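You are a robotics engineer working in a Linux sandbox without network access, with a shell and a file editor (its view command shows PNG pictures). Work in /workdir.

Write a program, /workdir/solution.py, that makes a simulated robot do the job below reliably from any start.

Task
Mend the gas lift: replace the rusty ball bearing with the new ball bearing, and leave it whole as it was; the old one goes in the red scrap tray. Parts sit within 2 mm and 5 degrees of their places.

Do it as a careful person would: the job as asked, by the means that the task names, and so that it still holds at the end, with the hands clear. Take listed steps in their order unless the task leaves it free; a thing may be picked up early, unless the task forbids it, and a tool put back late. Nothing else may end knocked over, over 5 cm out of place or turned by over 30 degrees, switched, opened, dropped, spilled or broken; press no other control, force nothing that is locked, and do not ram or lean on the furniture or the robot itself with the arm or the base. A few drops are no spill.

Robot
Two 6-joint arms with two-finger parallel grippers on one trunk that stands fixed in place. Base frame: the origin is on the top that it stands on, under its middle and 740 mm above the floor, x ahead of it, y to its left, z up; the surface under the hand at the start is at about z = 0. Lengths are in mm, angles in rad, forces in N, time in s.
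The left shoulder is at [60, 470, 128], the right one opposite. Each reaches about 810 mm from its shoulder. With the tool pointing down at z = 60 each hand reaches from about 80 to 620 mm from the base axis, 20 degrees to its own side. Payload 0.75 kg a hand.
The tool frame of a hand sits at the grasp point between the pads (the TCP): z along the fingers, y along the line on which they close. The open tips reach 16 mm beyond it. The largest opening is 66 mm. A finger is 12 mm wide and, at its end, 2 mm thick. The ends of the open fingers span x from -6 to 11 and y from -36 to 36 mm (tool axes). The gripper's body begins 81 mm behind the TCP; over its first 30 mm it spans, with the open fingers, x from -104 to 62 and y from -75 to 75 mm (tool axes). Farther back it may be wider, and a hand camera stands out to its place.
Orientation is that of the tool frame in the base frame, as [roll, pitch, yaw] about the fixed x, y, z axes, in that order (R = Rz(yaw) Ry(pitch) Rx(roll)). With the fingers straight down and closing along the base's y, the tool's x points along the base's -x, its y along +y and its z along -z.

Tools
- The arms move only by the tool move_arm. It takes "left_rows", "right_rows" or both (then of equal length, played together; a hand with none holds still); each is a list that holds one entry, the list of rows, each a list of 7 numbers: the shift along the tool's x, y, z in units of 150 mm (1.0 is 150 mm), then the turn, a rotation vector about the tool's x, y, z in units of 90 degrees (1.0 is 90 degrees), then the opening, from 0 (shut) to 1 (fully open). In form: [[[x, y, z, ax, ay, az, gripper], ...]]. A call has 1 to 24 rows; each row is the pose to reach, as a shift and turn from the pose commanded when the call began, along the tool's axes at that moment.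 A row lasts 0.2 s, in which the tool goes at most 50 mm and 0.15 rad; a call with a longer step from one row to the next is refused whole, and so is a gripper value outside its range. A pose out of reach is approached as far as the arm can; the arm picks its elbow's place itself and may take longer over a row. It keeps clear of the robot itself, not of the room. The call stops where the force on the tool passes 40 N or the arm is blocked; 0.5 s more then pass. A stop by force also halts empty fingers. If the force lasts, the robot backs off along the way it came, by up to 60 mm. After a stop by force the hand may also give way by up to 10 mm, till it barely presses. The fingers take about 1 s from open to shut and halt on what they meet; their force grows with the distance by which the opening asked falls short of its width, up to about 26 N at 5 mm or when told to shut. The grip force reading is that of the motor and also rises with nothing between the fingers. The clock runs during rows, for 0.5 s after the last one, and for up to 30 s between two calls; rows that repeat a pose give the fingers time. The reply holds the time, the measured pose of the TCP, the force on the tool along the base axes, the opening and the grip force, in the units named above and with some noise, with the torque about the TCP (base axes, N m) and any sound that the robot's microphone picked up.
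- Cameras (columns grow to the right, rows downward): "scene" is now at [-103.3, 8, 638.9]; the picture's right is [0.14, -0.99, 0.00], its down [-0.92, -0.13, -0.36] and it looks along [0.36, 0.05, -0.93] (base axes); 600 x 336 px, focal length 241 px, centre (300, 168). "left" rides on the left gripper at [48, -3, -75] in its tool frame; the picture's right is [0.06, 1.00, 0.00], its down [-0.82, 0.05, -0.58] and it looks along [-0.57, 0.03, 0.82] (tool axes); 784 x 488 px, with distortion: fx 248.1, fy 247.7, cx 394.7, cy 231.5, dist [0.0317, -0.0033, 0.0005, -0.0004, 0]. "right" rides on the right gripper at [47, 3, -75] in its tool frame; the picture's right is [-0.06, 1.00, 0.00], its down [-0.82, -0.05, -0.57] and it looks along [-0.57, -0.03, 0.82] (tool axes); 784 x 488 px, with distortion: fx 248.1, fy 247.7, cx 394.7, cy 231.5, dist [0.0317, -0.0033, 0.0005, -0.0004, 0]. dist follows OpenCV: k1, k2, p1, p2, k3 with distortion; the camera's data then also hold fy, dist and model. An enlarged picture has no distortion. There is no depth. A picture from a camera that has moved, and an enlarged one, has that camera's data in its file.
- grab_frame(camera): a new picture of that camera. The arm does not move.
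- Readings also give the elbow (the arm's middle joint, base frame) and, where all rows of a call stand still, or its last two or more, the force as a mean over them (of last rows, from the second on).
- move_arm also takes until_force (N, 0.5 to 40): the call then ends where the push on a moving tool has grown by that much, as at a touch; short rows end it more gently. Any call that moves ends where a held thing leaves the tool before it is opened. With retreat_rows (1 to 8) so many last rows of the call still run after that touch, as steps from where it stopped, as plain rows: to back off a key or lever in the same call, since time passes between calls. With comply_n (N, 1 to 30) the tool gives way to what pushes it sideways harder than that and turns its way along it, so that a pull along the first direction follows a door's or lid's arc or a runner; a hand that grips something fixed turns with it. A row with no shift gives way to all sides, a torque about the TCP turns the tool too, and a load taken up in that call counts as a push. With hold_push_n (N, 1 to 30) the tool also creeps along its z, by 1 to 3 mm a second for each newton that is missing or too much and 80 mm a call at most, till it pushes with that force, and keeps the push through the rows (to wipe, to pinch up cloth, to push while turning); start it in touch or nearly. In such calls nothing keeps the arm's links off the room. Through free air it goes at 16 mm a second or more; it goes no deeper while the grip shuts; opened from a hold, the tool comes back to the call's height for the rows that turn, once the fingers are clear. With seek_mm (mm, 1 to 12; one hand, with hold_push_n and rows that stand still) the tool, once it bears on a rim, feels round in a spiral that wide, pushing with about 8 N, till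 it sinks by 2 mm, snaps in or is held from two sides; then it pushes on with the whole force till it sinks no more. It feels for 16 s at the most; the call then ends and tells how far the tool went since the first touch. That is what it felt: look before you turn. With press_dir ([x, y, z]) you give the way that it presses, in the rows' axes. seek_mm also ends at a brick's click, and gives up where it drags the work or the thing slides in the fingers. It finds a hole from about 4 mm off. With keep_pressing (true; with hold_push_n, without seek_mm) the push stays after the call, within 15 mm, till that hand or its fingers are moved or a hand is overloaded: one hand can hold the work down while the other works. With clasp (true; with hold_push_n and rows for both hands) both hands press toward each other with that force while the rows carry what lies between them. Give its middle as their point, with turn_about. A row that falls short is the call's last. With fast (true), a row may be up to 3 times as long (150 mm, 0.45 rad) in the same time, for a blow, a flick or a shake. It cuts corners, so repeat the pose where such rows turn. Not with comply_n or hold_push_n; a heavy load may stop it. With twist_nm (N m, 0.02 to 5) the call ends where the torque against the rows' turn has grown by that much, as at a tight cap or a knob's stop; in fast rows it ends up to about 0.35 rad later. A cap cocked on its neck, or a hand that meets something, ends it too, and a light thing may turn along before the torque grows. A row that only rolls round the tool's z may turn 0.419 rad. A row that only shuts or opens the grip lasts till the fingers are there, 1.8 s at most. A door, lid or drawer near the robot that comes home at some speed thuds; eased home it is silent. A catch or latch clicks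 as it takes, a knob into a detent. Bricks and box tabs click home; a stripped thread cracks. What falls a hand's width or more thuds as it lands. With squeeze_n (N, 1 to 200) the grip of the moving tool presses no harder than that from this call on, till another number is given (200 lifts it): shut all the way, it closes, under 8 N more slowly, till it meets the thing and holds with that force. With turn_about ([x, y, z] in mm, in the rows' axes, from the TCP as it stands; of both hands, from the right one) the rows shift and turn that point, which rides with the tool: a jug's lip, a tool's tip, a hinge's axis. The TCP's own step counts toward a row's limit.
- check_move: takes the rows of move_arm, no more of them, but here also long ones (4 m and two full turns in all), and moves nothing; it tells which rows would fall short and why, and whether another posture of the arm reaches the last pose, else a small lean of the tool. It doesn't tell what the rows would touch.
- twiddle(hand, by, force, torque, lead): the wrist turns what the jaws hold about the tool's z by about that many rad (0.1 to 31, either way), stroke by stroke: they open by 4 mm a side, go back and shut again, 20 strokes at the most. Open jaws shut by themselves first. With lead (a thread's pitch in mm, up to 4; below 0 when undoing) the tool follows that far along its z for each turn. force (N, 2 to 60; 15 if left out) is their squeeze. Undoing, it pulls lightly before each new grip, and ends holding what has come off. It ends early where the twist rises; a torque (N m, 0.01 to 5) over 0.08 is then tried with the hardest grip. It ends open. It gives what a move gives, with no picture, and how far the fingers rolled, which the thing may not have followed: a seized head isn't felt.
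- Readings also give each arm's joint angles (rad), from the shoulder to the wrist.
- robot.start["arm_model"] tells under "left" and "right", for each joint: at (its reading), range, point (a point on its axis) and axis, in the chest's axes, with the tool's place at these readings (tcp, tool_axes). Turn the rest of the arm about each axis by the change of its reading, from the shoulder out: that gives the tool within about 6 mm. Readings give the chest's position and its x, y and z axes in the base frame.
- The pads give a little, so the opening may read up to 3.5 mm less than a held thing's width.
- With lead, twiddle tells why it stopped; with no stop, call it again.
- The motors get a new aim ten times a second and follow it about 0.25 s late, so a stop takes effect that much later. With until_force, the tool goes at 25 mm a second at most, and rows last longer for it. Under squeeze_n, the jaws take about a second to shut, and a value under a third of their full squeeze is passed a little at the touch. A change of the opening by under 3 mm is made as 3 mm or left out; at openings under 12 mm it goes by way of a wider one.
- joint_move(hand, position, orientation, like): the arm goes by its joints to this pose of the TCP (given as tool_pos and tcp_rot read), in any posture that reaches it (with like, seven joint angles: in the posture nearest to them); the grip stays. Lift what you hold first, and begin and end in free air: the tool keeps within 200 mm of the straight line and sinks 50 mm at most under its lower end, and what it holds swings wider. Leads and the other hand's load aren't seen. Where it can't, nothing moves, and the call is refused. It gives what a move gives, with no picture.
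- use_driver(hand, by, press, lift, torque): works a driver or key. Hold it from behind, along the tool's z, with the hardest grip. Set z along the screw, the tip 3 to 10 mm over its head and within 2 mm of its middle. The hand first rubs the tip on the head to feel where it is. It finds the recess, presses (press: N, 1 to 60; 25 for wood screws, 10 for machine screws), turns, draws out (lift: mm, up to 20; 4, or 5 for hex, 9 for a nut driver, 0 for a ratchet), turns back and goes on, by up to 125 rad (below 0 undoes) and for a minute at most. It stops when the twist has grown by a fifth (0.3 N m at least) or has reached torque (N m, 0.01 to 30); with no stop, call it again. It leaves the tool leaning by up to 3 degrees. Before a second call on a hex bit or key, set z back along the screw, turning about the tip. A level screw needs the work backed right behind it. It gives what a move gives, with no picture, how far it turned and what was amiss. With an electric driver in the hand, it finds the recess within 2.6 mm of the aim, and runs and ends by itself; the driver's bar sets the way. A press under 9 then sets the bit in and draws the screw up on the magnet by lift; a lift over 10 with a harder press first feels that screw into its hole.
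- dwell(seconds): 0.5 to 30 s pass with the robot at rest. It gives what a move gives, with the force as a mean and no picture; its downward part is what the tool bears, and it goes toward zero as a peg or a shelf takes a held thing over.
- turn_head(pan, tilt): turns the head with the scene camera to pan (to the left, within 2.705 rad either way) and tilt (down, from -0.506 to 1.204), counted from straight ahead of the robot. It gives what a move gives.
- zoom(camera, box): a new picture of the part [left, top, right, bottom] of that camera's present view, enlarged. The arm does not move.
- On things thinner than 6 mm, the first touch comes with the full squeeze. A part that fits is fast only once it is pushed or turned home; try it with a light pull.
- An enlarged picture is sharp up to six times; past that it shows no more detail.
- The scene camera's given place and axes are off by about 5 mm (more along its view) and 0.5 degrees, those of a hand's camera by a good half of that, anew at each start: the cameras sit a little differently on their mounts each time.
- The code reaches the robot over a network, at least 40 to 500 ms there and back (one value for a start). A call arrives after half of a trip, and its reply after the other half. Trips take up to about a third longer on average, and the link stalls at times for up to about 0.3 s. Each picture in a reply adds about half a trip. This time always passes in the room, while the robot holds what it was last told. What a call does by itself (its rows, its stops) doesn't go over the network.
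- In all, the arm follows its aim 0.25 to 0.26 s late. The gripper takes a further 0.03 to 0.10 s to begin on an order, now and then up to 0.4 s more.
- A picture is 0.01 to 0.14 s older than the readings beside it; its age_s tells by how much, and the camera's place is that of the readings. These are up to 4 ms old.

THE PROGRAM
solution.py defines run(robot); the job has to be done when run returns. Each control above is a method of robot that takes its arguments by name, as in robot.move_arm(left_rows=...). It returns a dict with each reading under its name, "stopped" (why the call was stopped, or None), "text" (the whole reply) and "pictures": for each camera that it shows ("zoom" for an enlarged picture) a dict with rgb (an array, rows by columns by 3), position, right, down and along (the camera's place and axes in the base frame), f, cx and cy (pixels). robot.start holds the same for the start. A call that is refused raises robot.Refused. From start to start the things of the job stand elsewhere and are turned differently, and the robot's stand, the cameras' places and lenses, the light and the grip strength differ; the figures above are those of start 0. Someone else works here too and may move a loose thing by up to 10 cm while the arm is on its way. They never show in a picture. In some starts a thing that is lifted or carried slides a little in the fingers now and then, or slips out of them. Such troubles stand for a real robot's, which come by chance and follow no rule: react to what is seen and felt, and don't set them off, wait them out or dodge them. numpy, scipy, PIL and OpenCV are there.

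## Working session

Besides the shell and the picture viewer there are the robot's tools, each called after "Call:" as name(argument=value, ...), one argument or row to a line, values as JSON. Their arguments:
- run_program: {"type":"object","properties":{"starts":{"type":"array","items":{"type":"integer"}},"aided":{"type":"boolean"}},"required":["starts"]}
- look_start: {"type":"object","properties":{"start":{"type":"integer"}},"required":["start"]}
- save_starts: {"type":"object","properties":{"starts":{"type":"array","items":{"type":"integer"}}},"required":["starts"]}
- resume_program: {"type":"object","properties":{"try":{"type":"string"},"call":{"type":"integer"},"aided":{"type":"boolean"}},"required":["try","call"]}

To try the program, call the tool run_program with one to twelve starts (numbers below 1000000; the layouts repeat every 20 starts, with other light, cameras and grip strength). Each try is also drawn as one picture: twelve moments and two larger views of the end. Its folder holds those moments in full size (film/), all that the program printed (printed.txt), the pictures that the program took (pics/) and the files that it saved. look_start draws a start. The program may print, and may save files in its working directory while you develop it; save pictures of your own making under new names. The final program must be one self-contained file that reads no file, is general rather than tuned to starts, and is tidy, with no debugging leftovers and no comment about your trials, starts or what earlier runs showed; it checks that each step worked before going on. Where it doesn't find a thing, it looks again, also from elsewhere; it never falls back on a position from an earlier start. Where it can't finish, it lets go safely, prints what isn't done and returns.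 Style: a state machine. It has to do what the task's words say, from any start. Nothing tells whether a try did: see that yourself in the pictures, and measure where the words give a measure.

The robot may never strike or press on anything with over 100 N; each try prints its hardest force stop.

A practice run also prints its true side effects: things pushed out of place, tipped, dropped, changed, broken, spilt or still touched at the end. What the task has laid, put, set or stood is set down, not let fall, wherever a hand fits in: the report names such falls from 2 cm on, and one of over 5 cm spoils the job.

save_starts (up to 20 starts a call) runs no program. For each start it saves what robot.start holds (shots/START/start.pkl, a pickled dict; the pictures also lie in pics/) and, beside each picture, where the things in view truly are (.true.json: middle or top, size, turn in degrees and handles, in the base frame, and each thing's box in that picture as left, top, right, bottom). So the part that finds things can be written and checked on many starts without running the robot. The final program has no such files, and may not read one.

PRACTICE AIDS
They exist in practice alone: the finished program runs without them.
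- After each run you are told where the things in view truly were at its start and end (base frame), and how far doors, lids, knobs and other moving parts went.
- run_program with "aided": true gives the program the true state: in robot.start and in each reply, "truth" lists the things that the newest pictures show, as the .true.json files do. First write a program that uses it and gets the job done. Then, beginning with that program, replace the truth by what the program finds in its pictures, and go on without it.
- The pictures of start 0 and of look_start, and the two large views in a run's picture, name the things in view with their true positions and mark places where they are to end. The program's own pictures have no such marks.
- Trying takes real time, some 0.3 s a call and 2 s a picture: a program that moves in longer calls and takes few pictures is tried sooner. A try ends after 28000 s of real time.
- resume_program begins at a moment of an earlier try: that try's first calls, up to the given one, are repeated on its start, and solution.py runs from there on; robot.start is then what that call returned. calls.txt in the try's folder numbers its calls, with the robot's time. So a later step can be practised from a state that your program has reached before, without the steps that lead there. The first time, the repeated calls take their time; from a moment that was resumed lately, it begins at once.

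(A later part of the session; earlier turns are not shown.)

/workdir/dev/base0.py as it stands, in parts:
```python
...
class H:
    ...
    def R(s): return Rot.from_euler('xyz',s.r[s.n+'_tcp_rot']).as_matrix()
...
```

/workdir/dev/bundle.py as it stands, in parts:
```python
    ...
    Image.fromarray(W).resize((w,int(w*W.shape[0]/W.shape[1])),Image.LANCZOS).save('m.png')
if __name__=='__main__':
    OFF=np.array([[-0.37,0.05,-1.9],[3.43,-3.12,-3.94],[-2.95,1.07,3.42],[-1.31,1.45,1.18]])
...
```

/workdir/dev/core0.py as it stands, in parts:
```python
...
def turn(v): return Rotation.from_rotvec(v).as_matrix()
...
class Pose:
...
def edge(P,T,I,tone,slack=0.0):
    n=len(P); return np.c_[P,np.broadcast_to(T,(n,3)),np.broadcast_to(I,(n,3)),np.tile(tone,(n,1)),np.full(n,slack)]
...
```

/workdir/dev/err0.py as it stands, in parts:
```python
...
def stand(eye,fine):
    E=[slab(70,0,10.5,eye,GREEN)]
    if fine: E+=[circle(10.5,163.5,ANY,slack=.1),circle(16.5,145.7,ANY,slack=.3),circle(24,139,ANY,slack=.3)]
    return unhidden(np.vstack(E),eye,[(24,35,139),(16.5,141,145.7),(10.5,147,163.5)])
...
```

View /workdir/m.png

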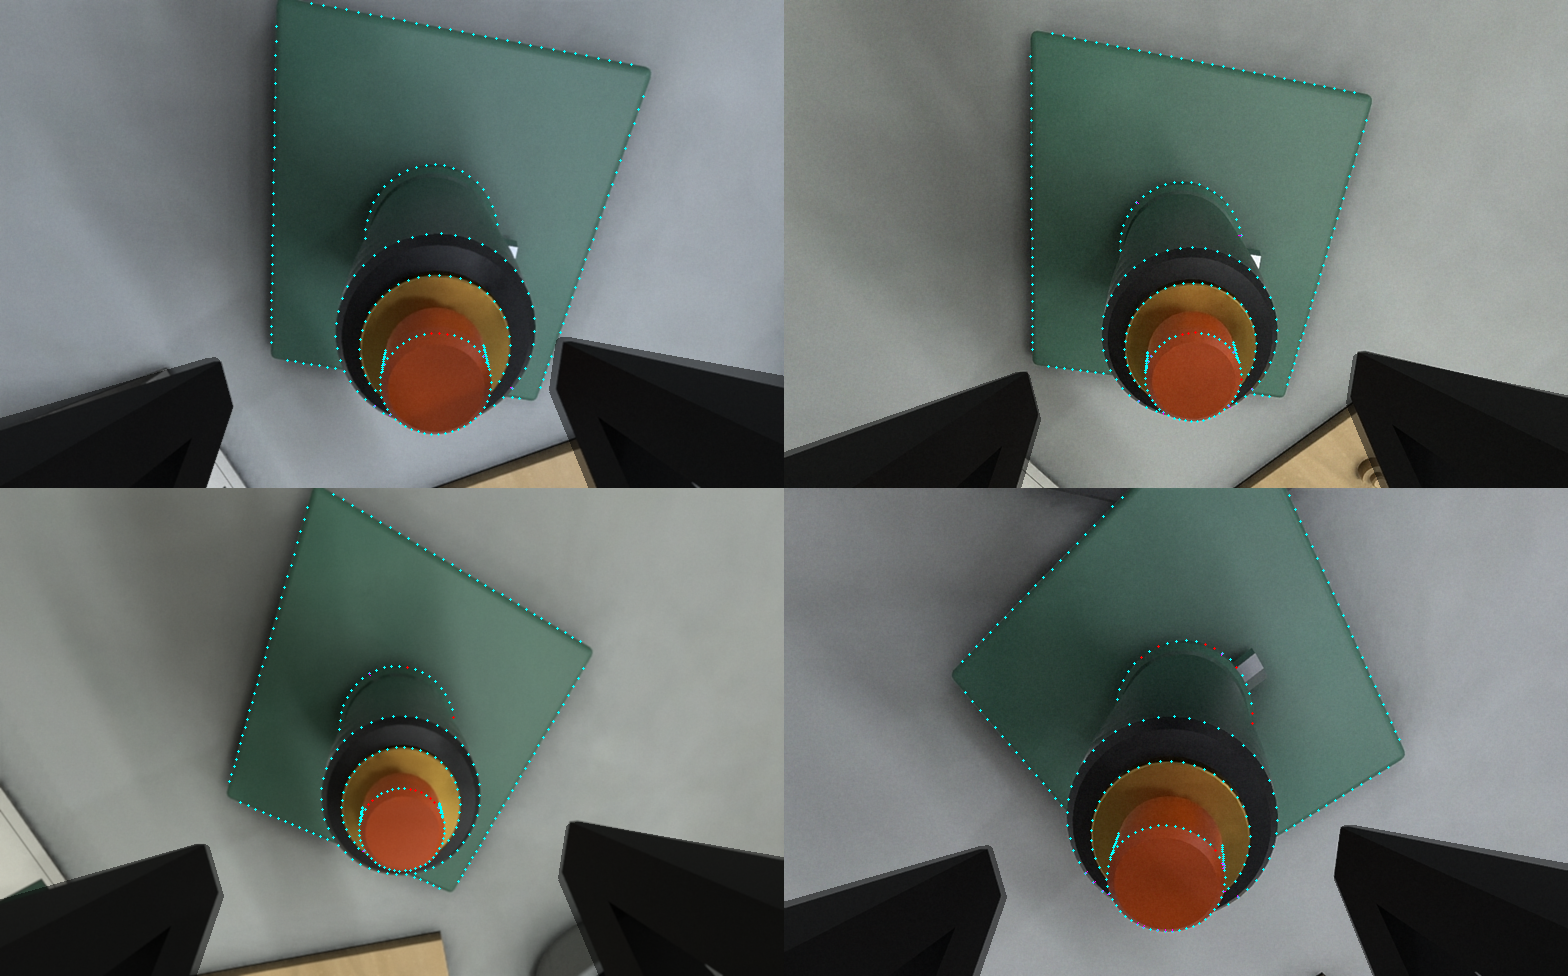

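```bash
cd /workdir; cat > dev/fric.py <<'E'
import sys,pickle,glob,json,re; sys.path.insert(0,'dev')
from core0 import *
np.set_printoptions(precision=2,suppress=True,linewidth=200)
def jac(m,q):
    T=Pose(); ax=[];pt=[]
    for a,p,d in zip(m['axis'],m['point'],np.array(q)-m['at']):
        if not any(a): continue
        a=np.array(a);p=np.array(p)
        ax.append(T.R@a); pt.append(T(p)); R=turn(a*d); T=T*Pose(R,p-R@p)
    tcp=T(m['tcp']); ax=np.array(ax)
    return np.vstack([np.cross(ax,tcp-np.array(pt)).T,ax.T]),tcp
for s in ('2','6'):
    m=pickle.load(open(f'shots/{s}/start.pkl','rb'))['arm_model']['right']
    L=[l for l in open(f'runs/007_start{s}/printed.txt') if l.startswith('go')][6:]
    D=[p for p in pickle.load(open(f'runs/007_start{s}/log.pkl','rb')) if p['tag']!='finger']
    q0=None
    for l,p in zip(L,D):
        v=[np.array(x.replace(',',' ').split(),float) for x in re.findall(r'\[([^\]]+)\]',l)]
        J,tcp=jac(m,p['q']); q=np.delete(p['q'],2)
        e=-np.linalg.solve(J,np.r_[v[1],np.radians(v[2])])
        tau=J[:3].T@v[3]/1000
        print(v[0],'dq',np.degrees(q-q0) if q0 is not None else '','e',np.degrees(e),'tau',tau[:3]); q0=q
E
python3 dev/fric.py
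```

```text
[ 104. -193.  300.] dq  e [-0.14  0.18 -0.57  0.73 -0.31 -0.64] tau [-0.08  0.22  1.36]
[ 104. -193.  260.] dq [ 0.11 -0.34  7.73  0.   -7.45  0.  ] e [-0.23 -0.79  0.63  0.71 -0.54 -0.71] tau [-0.    0.05 -1.27]
[ 104. -193.  220.] dq [ 0.   -0.29  8.02  0.   -7.73  0.  ] e [-0.28 -0.61  0.39  0.71 -0.48 -0.69] tau [-0.12 -0.13 -1.23]
[ 104. -193.  190.] dq [ 0.    0.    5.16  0.   -5.67  0.  ] e [-0.29 -0.06  0.47  0.72 -0.54 -0.65] tau [-0.08 -0.52 -0.75]
[ 104. -193.  175.] dq [ 0.11  0.23  2.69  0.   -3.09 -0.06] e [-0.31  0.25  0.25  0.73 -0.39 -0.66] tau [ 0.13 -0.32 -0.25]
[ 108. -193.  175.] dq [-0.52  0.17  0.    0.   -0.23 -0.63] e [-0.62  0.14  0.08  0.73 -0.22 -0.8 ] tau [ 0.19 -0.46 -0.23]
[ 100. -193.  175.] dq [0.8  0.   0.23 0.   0.   1.03] e [ 0.12 -0.17  0.14  0.74 -0.2  -0.11] tau [ 0.04 -0.18 -0.86]
[ 104. -189.  175.] dq [ 0.    0.63 -0.23  0.    0.   -0.11] e [-0.53  0.15 -0.49  0.67 -0.25 -0.76] tau [0.2  0.38 1.61]
[ 104. -197.  175.] dq [-0.11 -0.63  0.63  0.    0.   -0.23] e [-0.58 -0.73  0.32  0.67 -0.17 -0.69] tau [ 0.45 -0.16 -1.34]
[ 104. -193.  190.] dq [-0.06  0.   -2.12  0.    2.69  0.  ] e [-0.42 -0.44 -0.76  0.65  0.1  -0.62] tau [0.2  0.79 1.21]
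[ 104. -193.  220.] dq [ 0.   -0.4  -5.1   0.    5.73  0.  ] e [-0.41 -0.69 -0.83  0.69  0.18 -0.6 ] tau [0.14 0.8  0.87]
[ 104. -193.  260.] dq [ 0.    0.   -7.96  0.    7.79  0.  ] e [-0.33 -0.45 -0.74  0.7  -0.02 -0.54] tau [0.3  0.44 0.76]
[202.  25. 260.] dq [ -6.93  48.99 -67.72  -0.11  12.61  -1.09] e [-0.51 -0.46  0.25  0.8  -0.65  0.43] tau [0.17 1.09 2.06]
[202.  25. 200.] dq [  0.    -4.07  20.68   0.   -15.81   0.34] e [-0.48 -1.77  0.72  0.76 -0.5   0.24] tau [-0.71 -0.74 -2.52]
[202.  25. 140.] dq [  0.    -0.63  11.8    0.   -11.52   0.06] e [-0.47 -1.41  0.85  0.77 -0.64  0.1 ] tau [ 0.43 -0.39 -1.75]
[202.  25.  90.] dq [-0.06  0.34  7.1   0.   -8.71  0.11] e [-0.47 -0.11  0.55  0.86 -0.5  -0.04] tau [ 0.38 -0.97 -0.87]
[202.  25.  60.] dq [ 0.    1.78  2.98  0.   -4.7   0.11] e [-0.47 -0.15  0.69  0.83 -0.54 -0.15] tau [ 0.06 -0.93 -0.75]
[202.  25. 140.] dq [ 0.   -2.12 -8.59  0.   12.61  0.  ] e [-0.37 -1.55 -0.58  0.78  0.11 -0.12] tau [-0.07  1.54  0.88]
[202.  25. 260.] dq [ -0.11   4.81 -34.21   0.    28.13   0.  ] e [-0.28 -0.35  0.06  0.73 -0.35 -0.17] tau [0.16 0.85 2.08]
[ 155. -330.  300.] dq  e [-0.64 -0.14  0.1   0.88  0.15 -0.32] tau [-0.15 -0.   -1.03]
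[ 155. -330.  260.] dq [ 0.23 -2.01  8.82 -0.11 -6.82  0.11] e [-0.69 -0.    0.15  0.8  -0.16 -0.38] tau [-0.09 -0.07 -1.03]
[ 155. -330.  220.] dq [ 0.11 -0.8   8.08  0.   -7.16  0.11] e [-0.95 -0.11  0.34  0.89 -0.25 -0.61] tau [ 0.03 -0.15 -1.16]
[ 155. -330.  190.] dq [ 0.17 -0.34  5.9   0.   -5.84  0.17] e [-1.04  0.24  0.16  0.9  -0.2  -0.73] tau [-0.06 -0.25 -1.07]
[ 155. -330.  175.] dq [ 0.    0.11  2.69  0.   -3.09  0.11] e [-1.12  0.33  0.2   0.92 -0.16 -0.8 ] tau [ 0.15 -0.32 -0.77]
[ 159. -330.  175.] dq [-0.8   0.4   0.11  0.   -0.29 -0.8 ] e [-1.42  0.37 -0.16  0.91 -0.06 -1.28] tau [ 0.06 -0.1  -0.07]
[ 151. -330.  175.] dq [ 1.2  -0.4   0.29  0.    0.23  1.38] e [-0.35 -0.    0.03  0.9   0.18 -0.38] tau [-0.19 -0.19 -0.98]
[ 155. -326.  175.] dq [ 0.    0.63  0.    0.   -0.11  0.  ] e [-0.73  0.52 -0.67  0.89 -0.17 -0.65] tau [0.08 0.28 1.37]
[ 155. -334.  175.] dq [-1.09 -0.92  0.    0.    0.4  -1.26] e [-1.12  0.03  0.16  0.9   0.02 -0.93] tau [ 0.05 -0.04 -0.92]
[ 155. -330.  190.] dq [ 0.    0.17 -2.18  0.    2.29  0.29] e [-0.38  0.19 -0.8   0.89  0.38 -0.44] tau [-0.32  0.26  1.42]
[ 155. -330.  220.] dq [-0.11  0.   -5.33  0.    5.61 -0.11] e [-0.31  0.23 -1.27  0.89  0.51 -0.4 ] tau [-0.17  0.47  0.63]
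[ 155. -330.  260.] dq [ 0.23  0.8  -8.19  0.    7.1   0.  ] e [-0.59  0.3  -1.2   0.9   0.66 -0.52] tau [-0.3   0.25  1.09]
[239. -67. 260.] dq [  9.85  48.93 -48.87   0.11  -4.93   0.4 ] e [-0.09  0.04 -0.67  0.72 -0.3  -0.67] tau [0.14 1.03 2.1 ]
[239. -67. 200.] dq [  0.11   0.11  11.97   0.   -11.8   -0.17] e [-0.24 -1.02  0.05  0.81 -0.37 -0.59] tau [ 0.02 -0.35 -1.87]
[239. -67. 140.] dq [  0.11   0.46   9.4    0.   -10.89   0.  ] e [-0.36  0.05  0.05  0.78 -0.35 -0.56] tau [ 0.32 -0.92 -0.83]
[239. -67.  90.] dq [ 0.11  2.81  5.9   0.   -8.71  0.  ] e [-0.39  0.12  0.1   0.81 -0.46 -0.48] tau [ 0.06 -1.09 -0.69]
[239. -67.  60.] dq [ 0.    2.12  2.98  0.   -5.1   0.  ] e [-0.45  0.3  -0.22  0.79 -0.32 -0.53] tau [ 0.06 -0.84 -1.13]
[239. -67. 140.] dq [-0.11 -3.78 -7.68 -0.11 13.18  0.  ] e [-0.29 -1.04 -1.15  0.83  0.22 -0.53] tau [0.25 1.22 0.55]
[239. -67. 260.] dq [ -0.23  -1.2  -22.12   0.    22.75   0.  ] e [-0.11 -0.56 -1.04  0.82  0.16 -0.59] tau [0.35 0.68 1.23]
```

```bash
mkdir -p /workdir/src; cd /workdir; cat > src/a_geometry.py <<'E'
"""Mend the gas lift: take it apart, exchange the ball bearing and put it together again.

The head camera finds the stand, the board and the tray. The hand cameras then fit the
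known outlines of these fixtures and of the round parts, which shows where things lie
in the frame of the arm's own, slightly wrong, readings. A state machine moves one part
at a time and checks every grasp and every placing. Lengths are in mm, angles in rad.
"""
from dataclasses import dataclass, field
from enum import Enum, auto

import cv2
import numpy as np
from scipy.ndimage import gaussian_filter1d
from scipy.spatial.transform import Rotation


# ---------------------------------------------------------------- geometry

UP = np.array([0.0, 0.0, 1.0])


def norm(vector):
    return np.linalg.norm(vector, axis=-1)


def unit(vector):
    return vector / np.linalg.norm(vector, axis=-1, keepdims=True)


def turn(vector):
    """The rotation matrix of a rotation vector."""
    return Rotation.from_rotvec(vector).as_matrix()


def turn_of(matrix):
    """The rotation vector of a rotation matrix."""
    return Rotation.from_matrix(matrix).as_rotvec()


def swing(a, b):
    """The shortest rotation that takes direction a to direction b."""
    axis = np.cross(a, b)
    return turn(axis * np.arctan2(norm(axis), a @ b) / max(norm(axis), 1e-9))


class Pose:
    """A rigid transform; calling it maps points."""

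    def __init__(self, R=np.eye(3), p=(0, 0, 0)):
        self.R = np.array(R, float)
        self.p = np.array(p, float)

    def __mul__(self, other):
        return Pose(self.R @ other.R, self(other.p))

    def __call__(self, points):
        return np.asarray(points, float) @ self.R.T + self.p

    @property
    def axis(self):
        return self.R[:, 2]

    def inverse(self):
        return Pose(self.R.T, -self.R.T @ self.p)

    def shifted(self, shift):
        return Pose(self.R, self.p + shift)

    def towards(self, other, share):
        return Pose(turn(share * turn_of(other.R @ self.R.T)) @ self.R,
                    self.p + share * (other.p - self.p))


def hoop(radius, z, count=16):
    angles = np.arange(count) * 2 * np.pi / count
    return np.c_[radius * np.cos(angles), radius * np.sin(angles), np.full(count, z)]


E
cat > src/b_vision.py <<'E'
# ---------------------------------------------------------------- pictures and outlines

# A tone weighs the logarithms of red, green and blue; it is higher inside an outline.
GREEN = np.array([-1.0, 1.2, -0.2])
WOOD = np.array([1.0, 0.0, -1.0])
RED = np.array([1.0, -1.0, 0.0])
DARK = -np.ones(3) / 3
ANY = np.zeros(3)


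class View:
    """An undistorted picture with the pose of its camera."""

    def __init__(self, picture, pose=None):
        self.log = np.log(picture["rgb"].astype(np.float32) + 10)
        self.focal = picture["f"]
        self.centre = np.array([picture["cx"], picture["cy"]]) - 0.5
        self.pose = pose or camera_pose(picture)
        self.size = np.array(self.log.shape[1::-1])
        self.hidden = np.zeros(self.log.shape[:2], np.float32)

    def project(self, points):
        local = (np.asarray(points, float) - self.pose.p) @ self.pose.R
        return local[..., :2] / np.maximum(local[..., 2:], 1) * self.focal + self.centre

    def hide(self, points, margin=4):
        """Mark what lies behind the hull of these points as not visible."""
        hull = cv2.convexHull(np.clip(self.project(points), -2e4, 2e4).astype(np.int32))
        cv2.fillConvexPoly(self.hidden, hull, 1)
        cv2.polylines(self.hidden, [hull], True, 1, 2 * margin)

    def sample(self, pixels, image=None):
        """Log colours at these pixels, and whether each is hidden or off the picture."""
        x, y = pixels[..., 0].astype(np.float32), pixels[..., 1].astype(np.float32)
        image = self.log if image is None else image
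        return (cv2.remap(image, x, y, cv2.INTER_LINEAR, borderMode=cv2.BORDER_REPLICATE),
                cv2.remap(self.hidden, x, y, cv2.INTER_LINEAR, borderValue=1) > 0)

    def plan(self, pose, half, step):
        """The picture laid flat on the xy plane of a pose: colours, hidden, coordinates."""
        ticks = np.arange(-round(half / step), round(half / step) + 1) * step
        grid = np.stack(np.meshgrid(ticks, ticks, [0.0]), -1)[:, :, 0]
        pixels_per_step = step * self.focal / norm(pose.p - self.pose.p)
        smooth = cv2.GaussianBlur(self.log, (0, 0), max(0.4 * pixels_per_step, 0.3))
        return *self.sample(self.project(pose(grid)), smooth), grid

    def box_round(self, points, least):
        """A zoom box that holds these points and is at least so many pixels high."""
        pixels = np.clip(self.project(points), 0, self.size)
        low, high = pixels.min(0), pixels.max(0)
        half = self.size / 2 * min(max(*((high - low) / self.size), least / self.size[1]), 1)
        middle = np.clip((low + high) / 2, half, self.size - half)
        return [int(round(value)) for value in (*(middle - half), *(middle + half))]


def camera_pose(picture):
    axes = np.array([picture["right"], picture["down"], picture["along"]]).T
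    return Pose(Rotation.from_matrix(axes).as_matrix(), picture["position"])


# An outline is an array with a row for each of its points: the place, the tangent, the
# direction to the inside, the tone and the slack (by how many mm the point may be off).

def outline(points, tangents, inwards, tone, slack):
    columns = [np.broadcast_to(c, points.shape) for c in (points, tangents, inwards, tone)]
    return np.c_[(*columns, np.full(len(points), slack))]


def segment(a, b, inward, tone, count, slack=0.0):
    a, b = np.array(a, float), np.array(b, float)
    points = a + (b - a) * np.linspace(0.06, 0.94, count)[:, None]
    return outline(points, unit(b - a), inward, tone, slack)


def circle(radius, z, slack=0.0, count=48):
    outwards = hoop(1, 0, count)
    return outline(hoop(radius, z, count), np.cross(UP, outwards), -outwards, ANY, slack)


def flanks(radius, low, high, eye, count, slack=0.0):
    """The two sides of an upright cylinder as they show from the eye."""
    spread = np.arccos(radius / max(norm(eye[:2]), 1.15 * radius))
    sides = []
    for angle in np.arctan2(eye[1], eye[0]) + np.array([-spread, spread]):
        outward = np.array([np.cos(angle), np.sin(angle), 0])
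        sides.append(segment(radius * outward + low * UP, radius * outward + high * UP,
                             -outward, ANY, count, slack))
    return np.vstack(sides)


def slab(half, low, high, eye, tone):
    """A flat box: the lower edge of the sides that face the eye, the upper of the others."""
    sides = []
    for outward in hoop(1, 0, 4):
        along = np.cross(UP, outward)
        out, length = abs(outward[:2]) @ half, abs(along[:2]) @ half
        middle = out * outward + UP * (low if eye @ outward > out else high)
        sides.append(segment(middle - length * along, middle + length * along,
                             -outward, tone, 30))
    return np.vstack(sides)


def unhidden(edges, eye, cylinders):
    """Drop the points that upright cylinders (radius, low, high) hide from the eye."""
    points, keep = edges[:, :3], np.ones(len(edges), bool)
    rays = eye - points
    nearest = -(points[:, :2] * rays[:, :2]).sum(1) / (rays[:, :2] ** 2).sum(1)
    for radius, low, high in cylinders:
        enter, leave = np.clip((np.array([[low], [high]]) - points[:, 2]) / rays[:, 2], 0, 1)
        passing = points[:, :2] + np.clip(nearest, enter, leave)[:, None] * rays[:, :2]
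        margin = np.where(points[:, 2] > low - 0.01, -0.05, 0.8)
        keep &= (leave - enter < 1e-3) | (norm(passing) > radius + margin)
    return edges[keep]


def measure(view, edges, pose, reach):
    """Look for the picture's edge within reach (mm) across each point of an outline."""
    points = pose(edges[:, :3])
    pixels = view.project(points)
    tangent = unit(view.project(points + 0.1 * edges[:, 3:6] @ pose.R.T) - pixels)
    inward = view.project(points + 0.1 * edges[:, 6:9] @ pose.R.T) - pixels
    normal = tangent[:, ::-1] * [1, -1]
    normal *= np.where((inward * normal).sum(1) < 0, -1, 1)[:, None]
    local = (points - view.pose.p) @ view.pose.R
    scale = view.focal / np.maximum(local[:, 2], 1)
    span = np.maximum(reach * scale, 2.5)

    ticks, tick = np.linspace(-1.5, 1.5, 49, retstep=True)
    lines = pixels[:, None] + (span[:, None] * ticks)[..., None] * normal[:, None]
    samples = [view.sample(lines + side * tangent[:, None]) for side in (-1.5, 0, 1.5)]
    blur = max(1.5, 1 / (np.median(span) * tick))
    slope = gaussian_filter1d(np.mean([colours for colours, _ in samples], 0), blur,
                              axis=1, order=1, mode="nearest") * 2.5 * blur
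    hidden = gaussian_filter1d(samples[1][1].astype(float), blur, axis=1) > 0.02
    tone = edges[:, None, 9:12]
    step = np.where(tone.any(2), (slope * tone).sum(2), 0.6 * norm(slope))
    peak = (step >= np.roll(step, 1, 1)) & (step > np.roll(step, -1, 1))
    score = np.where(peak & ~hidden & (abs(ticks) <= 1), step * (1 - ticks ** 2 / 2), 0)
    rows, best = np.arange(len(points)), np.clip(score.argmax(1), 1, 47)
    before, at, after = (step[rows, best + k] for k in (-1, 0, 1))
    between = np.clip((before - after) / np.minimum(2 * (before + after) - 4 * at, -1e-9),
                      -0.5, 0.5)

    gradient = np.c_[normal, -(normal * local[:, :2]).sum(1) / np.maximum(local[:, 2], 1)]
    gradient = gradient * scale[:, None] @ view.pose.R.T
    visible = ~hidden[:, 24] & (local[:, 2] > 5)
    return {"shift": (ticks[best] + between * tick) * span, "span": span, "visible": visible,
            "trust": np.where(visible & (score[rows, best] > 0.06),
                              np.minimum(score[rows, best] / 0.15, 1), 0),
            "noise": np.hypot(0.7, edges[:, 12] * scale),
            "jacobian": np.c_[np.cross(points - pose.p, gradient), gradient]}


def fit(views, shape, pose, spread, reaches):
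    """Move a pose till shape(eye) lies on the edges in the views.

    spread tells how far the pose may turn about and shift along each axis. Returns the
    pose and the share of the outline's visible points that found their edge.
    """
    prior, moved = np.diag(1 / np.square(spread)), np.zeros(6)
    for reach in reaches:
        found = [measure(view, shape(pose.inverse()(view.pose.p)), pose, reach)
                 for view in views]
        m = {key: np.concatenate([one[key] for one in found]) for key in found[0]}
        jacobian, change = m["jacobian"], np.zeros(6)
        for strictness in (0.6, 0.4, 0.25, 0.15, 0.1, 0.1):
            tolerance = np.maximum(strictness * m["span"], 1.5 * m["noise"])
            miss = (m["shift"] - jacobian @ change) / tolerance
            weighted = jacobian.T * (m["trust"] / (2 * m["noise"] * (1 + miss ** 2)) ** 2)
            change = np.linalg.solve(weighted @ jacobian + prior,
                                     weighted @ m["shift"] - prior @ moved)
        moved += change
        pose = Pose(turn(change[:3]) @ pose.R, pose.p + change[3:])
    met = (m["trust"] > 0) & (abs(m["shift"] - jacobian @ change) < 2.5 * m["noise"])
    return pose, met.sum() / max(m["visible"].sum(), 30)


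def chroma(log):
    """Red and blue against green, which shade does not change."""
    return np.stack([log[..., 0] - log[..., 1], log[..., 2] - log[..., 1]], -1)


def find_ring(view, part, pose, span, white):
    """The likeliest place of a part's top face within span of a pose, in the pose's plane."""
    step = max(0.35, (span + part.radius) / 250)
    log, hidden, grid = view.plan(pose, span + part.radius + 4 * step, step)
    slope = (cv2.Sobel(log, cv2.CV_32F, 1, 0) + 1j * cv2.Sobel(log, cv2.CV_32F, 0, 1)) / 8
    doubled = (slope ** 2).mean(2) / ((abs(slope) ** 2).mean(2) + 0.02 ** 2)
    doubled[cv2.dilate(hidden.astype(np.uint8), np.ones((3, 3))) > 0] = 0

    ticks = np.arange(-round(part.radius / step) - 3, round(part.radius / step) + 4) * step
    offsets = ticks + 1j * ticks[:, None]
    roundness = 0
    for radius, weight in part.rims:
        band = np.exp(-0.5 * ((abs(offsets) - radius) / step) ** 2)
        kernel = weight * band / band.sum() * np.exp(2j * np.angle(offsets))
        roundness += (cv2.filter2D(doubled.real, -1, kernel.real)
                      + cv2.filter2D(doubled.imag, -1, kernel.imag))
    inner, outer = part.face
    face = ((abs(offsets) >= inner) & (abs(offsets) <= outer)).astype(np.float32)
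    likeness = cv2.filter2D(part.likeness(log - white), -1, face / face.sum())
    score = np.where(norm(grid) <= span, roundness * likeness, 0)
    best = np.unravel_index(score.argmax(), score.shape)
    return Pose(pose.R, pose(grid[best])), score[best]


E
cat > src/c_things.py <<'E'
# ---------------------------------------------------------------- the things of the job

ROD_RADIUS, ROD_TOP, ROD_BEVEL = 5.0, 158.0, 1.5
BOARD_TOP, PEG_SEAT, PEG_TOP = 12.0, 22.0, 28.0
PEGS = [(-50, 50), (50, 50), (50, -50), (-50, -50)]
TRAY_FLOOR = 4.0


@dataclass(eq=False)
class Fixture:
    """A box-shaped thing on the table against which places are measured."""
    name: str
    half: tuple
    edge_heights: tuple
    tone: np.ndarray
    pose: Pose = None

    def corners(self, margin=0.0):
        signs = np.array([[1, 1], [1, -1], [-1, -1], [-1, 1]])
        return np.c_[signs * np.add(self.half, margin), np.full(4, self.edge_heights[1])]

    def shape(self, eye):
        return slab(self.half, *self.edge_heights, eye, self.tone)

    def distance(self, points):
        """How far points lie outside it, seen from above; negative inside."""
        beyond = abs(self.pose.inverse()(points)[..., :2]) - self.half
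        return norm(np.maximum(beyond, 0)) + np.minimum(beyond.max(-1), 0)


@dataclass
class Site:
    """A place for a part, in a fixture's frame."""
    fixture: Fixture
    foot: np.ndarray   # the middle of the part's underside
    floor: float       # the fingertips stay above this height
    tip: float         # the top of the rod or peg through the part, else the foot's height


@dataclass(eq=False)
class Part:
    """A round part. Its frame sits in the middle of its top face, with z upwards."""
    name: str
    radius: float
    height: float
    bevel: float
    bore: float
    seat: float        # the height of its foot on the rod
    depth: float       # how far below its top the fingertips take it
    colour: tuple      # its chroma under white light
    site: Site = None

    @property
    def rims(self):
        """The radii of the circles that mark its top face, each with a weight."""
        outer = self.radius - self.bevel / 2
        return [(outer, 0.65), (self.bore, 0.35)] if self.bore else [(outer, 1.0)]

    @property
    def face(self):
        return self.bore + 1, self.radius - self.bevel - 1

    def likeness(self, log):
        return np.ones(log.shape[:2], np.float32)

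    def hull(self):
        return np.vstack([hoop(self.radius, 0), hoop(self.radius, -self.height)])

    def shape(self, eye):
        edges = [circle(self.radius, -self.bevel)]
        if self.bore:
            edges.append(circle(self.bore, 0, count=24))
        if self.height > 15:
            edges.append(flanks(self.radius, -self.height, -self.bevel, eye, 12))
            edges.append(circle(self.radius, -self.height))
        return unhidden(np.vstack(edges), eye, [(self.radius, -self.height, -self.bevel)])


class Kit:
    """The fixtures and the parts, with what is known of their places."""

    def __init__(self):
        self.stand = Fixture("stand", (70, 70), (0, 13.7), GREEN)
        self.board = Fixture("board", (90, 90), (BOARD_TOP, BOARD_TOP), WOOD)
        self.tray = Fixture("scrap tray", (75, 60), (0, 35), RED)
        self.cap = Part("retaining cap", 11, 18, 1.5, 0, 147, 13, (1.1, -0.7))
        self.brass = Part("brass washer", 17, 5, 0.4, 5.5, 141, 9, (0.3, -1.0))
        self.column = Part("column", 24, 105.5, 2, 5.5, 35.3, 24, (0, 0))
        self.bright = Part("bright washer", 13.5, 5, 0.4, 5.5, 132, 8, (0, 0))
        self.rusty = Part("rusty bearing", 12.5, 9, 0.5, 5.5, 123, 11, (0.7, -0.5))
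        self.new = Part("new bearing", 12.5, 9, 0.5, 5.5, 123, 12, (-0.5, 0.5))
        self.dark = Part("dark washer", 11.5, 5, 0.4, 5.5, 118, 0, (0, 0))
        self.parts = [self.dark, self.rusty, self.new, self.bright, self.column, self.brass,
                      self.cap]
        for part in self.parts:
            if part is not self.new:
                part.site = self.rod_site(part)

    def rod_site(self, part):
        floor = part.seat if part in (self.brass, self.cap) else 0
        return Site(self.stand, part.seat * UP, floor, ROD_TOP)

    def peg_site(self, x, y):
        return Site(self.board, np.array([x, y, PEG_SEAT]), BOARD_TOP, PEG_TOP)

    def stack(self):
        """The parts on the rod, from below."""
        return [part for part in self.parts if part.site and part.site.tip == ROD_TOP]

    def stand_shape(self, eye):
        """The stand with the rim of its uppermost part and what shows of the rod."""
        stack = self.stack()
        top = stack[-1]
        face = top.seat + top.height
        edges = [self.stand.shape(eye), circle(top.radius, face - top.bevel, slack=0.4)]
        if top is not self.cap:
            edges.append(circle(ROD_RADIUS, ROD_TOP - ROD_BEVEL, count=24))
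            edges.append(flanks(ROD_RADIUS, face, ROD_TOP - ROD_BEVEL, eye, 8))
        cylinders = [(part.radius, part.seat, part.seat + part.height - part.bevel)
                     for part in stack]
        cylinders += [(ROD_RADIUS, 96, ROD_TOP - ROD_BEVEL), (14, 0, 96)]
        return unhidden(np.vstack(edges), eye, cylinders)

    def obstacles(self):
        """The places and heights of the tall things on the table."""
        tall = [(self.stand.pose.p, self.cap.seat + self.cap.height)]
        site = self.column.site
        if site and site.tip != ROD_TOP:
            tall.append((site.fixture.pose(site.foot), site.foot[2] + self.column.height))
        return tall


E
cat > src/d_hand.py <<'E'
# ---------------------------------------------------------------- the hands

FULL_OPENING = 66.0
TIP_Z, TIP_X = 15.4, (-0.9, 9.2)   # the fingertip's edge in the tool frame
PAD_X = 3.0                        # the middle of a pad
WRIST, ARM_REACH = 200.0, 572.0    # tool to wrist, and shoulder to wrist with some to spare


class Trouble(Exception):
    """A step did not work."""


class Dropped(Trouble):
    """The part has left the fingers."""


def finger(side, opening):
    """Corners of a finger in the tool frame: five along its outline, then its root."""
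    corners = np.array([[11.8, 9.2, 0.4], [TIP_X[1], 1.6, TIP_Z], [TIP_X[1], 0, TIP_Z],
                        [TIP_X[0], 0, TIP_Z], [-10, 2.5, -9.6],
                        [-19, 5, -35], [19, 30, -35], [19, 0, -35]])
    corners[:, 1] = side * (corners[:, 1] + opening / 2)
    return corners


def finger_shape(opening):
    edges = []
    for side in (-1, 1):
        corners = finger(side, opening)
        for k in (0, 2, 3):
            inward = corners[5:].mean(0) - corners[k] if k != 2 else [0, side, 0]
            edges.append(segment(corners[k], corners[k + 1], inward, DARK, 10))
    return np.vstack(edges)


class Hand:
    """One arm with its gripper and camera. Its poses are in the frame of its readings."""

    def __init__(self, robot, name):
        self.robot, self.name = robot, name
        self.read(robot.start)
        self.aim = self.pose           # the pose last commanded
        self.grip = FULL_OPENING       # the opening last commanded
        self.shoulder = (np.array(robot.start["chest position"])
                         + robot.start["arm_model"][name]["point"][1])
        self.lens = View(robot.start["pictures"][name])
        self.mount = self.pose.inverse() * self.lens.pose
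        self.mount_error = np.zeros(3)
        self.white = np.zeros(3, np.float32)
        self.errors = {None: Pose()}   # from the head camera's frame to this one, by fixture
        self.held, self.hold = None, None   # the part in the fingers, and its pose in the tool

    def read(self, reply):
        angles = reply[self.name + "_tcp_rot"]
        self.pose = Pose(Rotation.from_euler("xyz", angles).as_matrix(),
                         reply[self.name + "_tool_pos"])
        self.opening = reply[self.name + "_opening"]

    # ---- seeing

    def look(self, points, least=82):
        """An enlarged picture of these points; self.pose becomes the pose it was taken at."""
        self.lens.pose = self.pose * self.mount.shifted(self.mount_error)
        reply = self.robot.zoom(camera=self.name, box=self.lens.box_round(points, least))
        picture = reply["pictures"]["zoom"]
        self.pose = camera_pose(picture) * self.mount.inverse()
        return View(picture, self.pose * self.mount.shifted(self.mount_error))

    def mask_self(self, view):
        """Hide what the fingers and the held part cover."""
        for side in (-1, 1):
            view.hide(self.pose(finger(side, self.opening)))
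        if self.held:
            view.hide((self.pose * self.hold)(self.held.hull()), 6)
        return view

    def calibrate(self):
        """Find the camera's true place from the fingertips, and its colour cast."""
        tips = np.vstack([finger(side, self.opening + 10)[:5] for side in (-1, 1)])
        view = self.look(self.pose(tips))
        seen, share = fit([view], lambda eye: finger_shape(self.opening), self.pose,
                          [1e-4] * 3 + [5] * 3, [10, 7, 4, 2, 1])
        if share < 0.7:
            return False
        self.mount_error -= self.pose.inverse()(seen.p)
        background = view.log[self.mask_self(view).hidden == 0]
        self.white = np.median(background - background[:, 1:2], 0)
        return True

    def sees(self, fixture):
        """Where a fixture lies in this hand's frame."""
        return self.errors.get(fixture, self.errors[None]) * fixture.pose

    # ---- moving

    def facing(self, point, tilt=0.0):
        """The tool pointing down, with its camera looking away from the shoulder."""
        away = point - self.shoulder
        return (turn(UP * np.arctan2(away[1], away[0])) @ turn([0, -tilt, 0])
                @ np.diag([-1.0, 1.0, -1.0]))

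    def tilt_for(self, point):
        """How far the fingers must point outwards for the arm to reach a point."""
        for tilt in np.radians(np.arange(0, 45, 3)):
            if norm(point - WRIST * self.facing(point, tilt)[:, 2] - self.shoulder) < ARM_REACH:
                break
        return tilt

    def play(self, poses, pace=30.0, **options):
        """Command the tool through these poses, at pace mm a row; True unless it stopped."""
        path, last = [], self.aim
        for pose in poses:
            count = int(np.ceil(max(norm(pose.p - last.p) / pace,
                                    norm(turn_of(pose.R @ last.R.T)) / 0.12, 1e-3)))
            path += [last.towards(pose, k / count) for k in range(1, count + 1)]
            last = pose
        for first in range(0, len(path), 24):
            batch = path[first:first + 24]
            steps = [self.aim.inverse() * pose for pose in batch]
            rows = [[*map(float, np.r_[step.p / 150, turn_of(step.R) / (np.pi / 2)]),
                     float(self.grip / FULL_OPENING)] for step in steps]
            reply = self.robot.move_arm(**{self.name + "_rows": [rows]}, **options)
            self.read(reply)
            if reply["stopped"]:
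                batch = [self.aim] + batch
                nearest = min(batch, key=lambda pose: norm(pose.p - self.pose.p))
                self.aim = Pose(nearest.R, [*nearest.p[:2], self.pose.p[2] + 3])
            else:
                self.aim = batch[-1]
            if self.held and self.opening < 2 * self.held.radius - 5:
                raise Dropped(f"the {self.held.name} slipped out of the fingers")
            if reply["stopped"]:
                return False
        return True

    def set_opening(self, opening):
        self.grip = min(opening, FULL_OPENING)
        for _ in range(3):
            before = self.opening
            self.play([self.aim])
            if abs(self.opening - self.grip) < 2 or (self.grip == 0 and self.opening < before - 2):
                return

    def nudge(self, shift, rotation=np.zeros(3), point=np.zeros(3), **options):
        """Shift the commanded pose and turn it about a point of the tool."""
        R = turn(rotation) @ self.aim.R
        return self.play([Pose(R, self.aim(point) + shift - R @ point)], **options)

    def travel(self, goal, obstacles):
        """Go to a pose through free air, rising over the tall things on the way."""
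        hang = TIP_Z
        if self.held:
            hang = max(hang, self.hold(self.held.hull())[:, 2].max())
        count = int(norm((goal.p - self.aim.p)[:2]) / 25) + 1
        route = [self.aim.towards(goal, k / count) for k in range(count + 1)]
        for pose in route:
            heights = [top - max(norm((pose.p - place)[:2]) - 80, 0) for place, top in obstacles]
            pose.p[2] = max(pose.p[2], max(35, *heights) + hang + 22)
        if not self.play(route + [goal], pace=35):
            raise Trouble(f"the {self.name} arm was stopped on its way")
        if norm(goal.p - self.pose.p) > 25:
            self.aim = self.pose
            raise Trouble(f"the {self.name} arm fell short")

    def glide(self, goal, point=np.zeros(3), tolerance=0.6):
        """Come down to a pose in ever shorter steps, steering a point of the tool.

        The joints stick, so the sideways corrections ride on the descent; if that runs
        out first, the hand rises a little and comes down again.
        """
        for _ in range(24):
            miss = goal(point) - self.pose(point)
            rotation = turn_of(goal.R @ self.pose.R.T)
            height, aside = -miss[2], norm(miss[:2])
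            true = aside < tolerance and norm(rotation[:2]) < 0.015
            if true and abs(height) < max(tolerance, 0.6):
                return
            if height < -max(tolerance, 0.6) or (height < 0.6 and aside > 2 * tolerance):
                miss[2] += 14
            elif height > 1.5:
                miss[2] *= 0.65 if true or height > 8 else 0.4
            if not self.nudge(miss, 0.7 * rotation, point, pace=20):
                raise Trouble(f"the {self.name} hand met something")
        if aside > 3 * tolerance or abs(height) > 3:
            raise Trouble(f"the {self.name} hand does not settle")

    def rise(self, distance, stride=15.0):
        """Go straight up, steering back to the line on which the hand set out."""
        goal = self.pose.shifted(distance * UP)
        for _ in range(int(distance / stride) + 6):
            miss = goal.p - self.pose.p
            if miss[2] < 2:
                return
            miss[2] = min(miss[2] + 4, stride)
            if not self.nudge(miss * [0.7, 0.7, 1], 0.5 * turn_of(goal.R @ self.pose.R.T), pace=12):
                break
        raise Trouble(f"the {self.name} hand cannot rise")


E
cat > src/e_head.py <<'E'
# ---------------------------------------------------------------- the head camera

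TABLE = Pose(p=(150, 0, 0))   # the middle of the area in front of the robot
HEAD_POSES = [(0.0, 1.15), (-0.45, 1.1), (0.45, 1.1)]


class Head:
    """Finds things on the table, to within about a centimetre."""

    def __init__(self, robot):
        self.robot = robot
        self.view = None
        self.white = None

    def overview(self, attempt=0):
        pan, tilt = HEAD_POSES[attempt % len(HEAD_POSES)]
        self.robot.turn_head(pan=pan, tilt=tilt)
        self.view = View(self.robot.grab_frame(camera="scene")["pictures"]["scene"])
        log, hidden, _ = self.view.plan(TABLE, 330, 6)
        lit = log[~hidden & (log[..., 1] > np.median(log[..., 1]) - 0.3)]
        self.white = np.median(lit, 0)

    def close_up(self, points):
        box = self.view.box_round(points, self.view.size[1] / 6)
        return View(self.robot.zoom(camera="scene", box=box)["pictures"]["zoom"])

    def find_fixture(self, fixture):
        """Set a fixture's pose from the patch of its colour and size; False if there is none."""
        step = 2.5
        plane = TABLE.shifted(np.mean(fixture.edge_heights) * UP)
        log, hidden, grid = self.view.plan(plane, 480, step)
        red, blue = np.moveaxis(chroma(log - self.white), -1, 0)
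        if fixture.tone is GREEN:
            patch = (red < -0.2) & (blue < 0.03)
        elif fixture.tone is WOOD:
            patch = (red > 0.08) & (red < 0.45) & (blue < -0.22)
        else:
            patch = (red > 0.6) & (blue > -0.35)
        patch &= ~hidden & (abs(grid[..., 0]) < 300)
        patch = cv2.morphologyEx(patch.astype(np.uint8), cv2.MORPH_OPEN, np.ones((3, 3)))
        guesses = []
        for contour in cv2.findContours(patch, cv2.RETR_EXTERNAL, cv2.CHAIN_APPROX_SIMPLE)[0]:
            middle, sides, angle = cv2.minAreaRect(contour)
            angle = np.radians(angle + (90 if sides[0] < sides[1] else 0))
            misfit = norm(np.sort(sides)[::-1] * step / 2 / fixture.half - 1)
            place = TABLE(grid[0, 0] + np.r_[middle, 0] * step)
            guesses.append((misfit, Pose(turn(angle * UP), place)))
        for misfit, pose in sorted(guesses, key=lambda guess: guess[0])[:2]:
            if misfit < 0.35:
                view = self.close_up(pose(fixture.corners(25)))
                pose, share = fit([view], fixture.shape, pose, [1e-4, 1e-4, 0.2, 20, 20, 6],
                                  [20, 12, 6, 3, 2])
                if share > 0.45:
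                    fixture.pose = nearest_alike(Pose(pose.R, [*pose.p[:2], 0]), fixture)
                    return True
        return False

    def bare(self, points, radius):
        """Whether the table shows bare round each of these points."""
        log, hidden = self.view.sample(self.view.project(
            points[:, None] + np.vstack([hoop(r * radius, 0) for r in (0.2, 0.6, 1)])))
        log = log - self.white
        plain = (norm(chroma(log)) < 0.15) & (log[..., 1] > -0.6) & (log[..., 1] < 0.3)
        return (plain & ~hidden).all(1)


def nearest_alike(pose, fixture):
    """Of the turns in which a fixture looks the same, the one nearest to its known one."""
    period = np.pi / 2 if fixture.half[0] == fixture.half[1] else np.pi
    known = fixture.pose.R if fixture.pose else np.eye(3)
    turns = np.round(turn_of(pose.R @ known.T)[2] / period)
    return Pose(turn(-turns * period * UP) @ pose.R, pose.p)


E
cat > src/f_job.py <<'E'
# ---------------------------------------------------------------- the job

HOVER = 45.0   # the gap under the hand, or under what it holds, for the first look


class State(Enum):
    SURVEY = auto()
    NEXT = auto()
    APPROACH = auto()
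    GRASP = auto()
    LIFT = auto()
    CARRY = auto()
    SET_DOWN = auto()
    CHECK = auto()
    FINISH = auto()
    END = auto()


class Job:
    def __init__(self, robot):
        self.robot = robot
        self.kit = kit = Kit()
        self.head = Head(robot)
        self.left, self.right = Hand(robot, "left"), Hand(robot, "right")
        self.moves = [(kit.cap, "board"), (kit.brass, "peg"), (kit.column, "table"),
                      (kit.bright, "peg"), (kit.rusty, "board"), (kit.rusty, "tray"),
                      (kit.new, "rod"), (kit.bright, "rod"), (kit.column, "rod"),
                      (kit.brass, "rod"), (kit.cap, "rod")]
        self.hand = self.right
        self.part = self.target = self.seen = None
        self.tilt = 0.0

    def run(self):
        state = State.SURVEY
        while state is not State.END:
            state = getattr(self, state.name.lower())()

    # ---- states

    def survey(self):
        kit = self.kit
        for hand in (self.left, self.right):
            if not hand.calibrate():
                raise Trouble("no fingertips")
        self.head.overview()
        for fixture in (kit.stand, kit.board, kit.tray):
            if not self.head.find_fixture(fixture):
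                raise Trouble("no " + fixture.name)
        kit.new.site = kit.peg_site(*PEGS[0])
        return State.NEXT

    def next(self):
        if not self.moves:
            return State.FINISH
        self.part, goal = self.moves[0]
        hand = self.left if goal == "tray" else self.right
        if hand is not self.hand:
            self.rest(self.hand)
            self.hand = hand
        self.target = self.choose_site(goal)
        self.tilt = max(hand.tilt_for(self.hover_point(site)) for site in (self.part.site, self.target))
        return State.APPROACH

    def approach(self):
        hand, part, site = self.hand, self.part, self.part.site
        hand.grip = min(2 * part.radius + (8 if part is self.kit.brass else 14), FULL_OPENING)
        self.seen = self.expected(site)
        hand.travel(self.grasp_pose(HOVER), self.kit.obstacles())
        self.sight(site.fixture if site.foot[2] else None, self.seen(part.hull()))
        self.seen = self.find_part(self.expected(site), 12)
        return State.GRASP

    def grasp(self):
        hand, part = self.hand, self.part
        hand.glide(self.grasp_pose(8), tolerance=1.5)
        self.close = hand.mask_self(hand.look(self.seen(part.hull() * 1.4)))
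        self.seen = self.find_part(self.seen, 4)
        hand.glide(self.grasp_pose(), tolerance=0.8)
        hold = hand.pose.inverse() * self.seen
        hand.set_opening(0)
        if abs(hand.opening - 2 * part.radius) > 3.5:
            raise Trouble("missed")
        hand.held, hand.hold = part, hold.shifted([0, -hold.p[1], 0])
        return State.LIFT

    def lift(self):
        site = self.part.site
        self.part.site = None
        self.hand.rise(site.tip - site.foot[2] + 12)
        return State.CARRY

    def carry(self):
        self.hand.travel(self.placing_pose(self.target.tip + HOVER), self.kit.obstacles())
        return State.SET_DOWN

    def set_down(self):
        hand, part, site = self.hand, self.part, self.target
        foot = lambda: hand.hold(-part.height * UP)
        self.measure_hold()
        self.sight(site.fixture if site.foot[2] > TRAY_FLOOR else None,
                   hand.sees(site.fixture)(site.foot + [0, 0, site.tip - site.foot[2]] + hoop(20, 0)))
        threaded = site.tip > site.foot[2]
        hand.glide(self.placing_pose(site.tip + 5), foot(), tolerance=0.6 if threaded else 3)
        if site.tip == ROD_TOP and part is self.kit.column:
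            for z in (135, 110, 85, 63):
                hand.glide(self.placing_pose(z), foot(), tolerance=1.0)
        end = self.placing_pose(site.foot[2])
        drop = hand.pose.p[2] - end.p[2]
        if part is self.kit.cap and threaded:
            hand.nudge(-(drop + 20) * UP, pace=5, until_force=28)
        else:
            hand.nudge(-(drop + 6) * UP, pace=5, until_force=6)
        print("short by", hand.pose.p - end.p)
        hand.held = None
        hand.set_opening(2 * part.radius + 12)
        part.site = site
        return State.CHECK

    def check(self):
        hand, part, site = self.hand, self.part, self.target
        hand.rise(part.depth + 25, stride=25)
        self.seen = self.expected(site)
        self.sight(site.fixture if site.foot[2] > TRAY_FLOOR else None, self.seen(part.hull()))
        self.find_part(self.expected(site), 8)
        self.moves.pop(0)
        return State.NEXT

    def finish(self):
        self.rest(self.hand)
        return State.END

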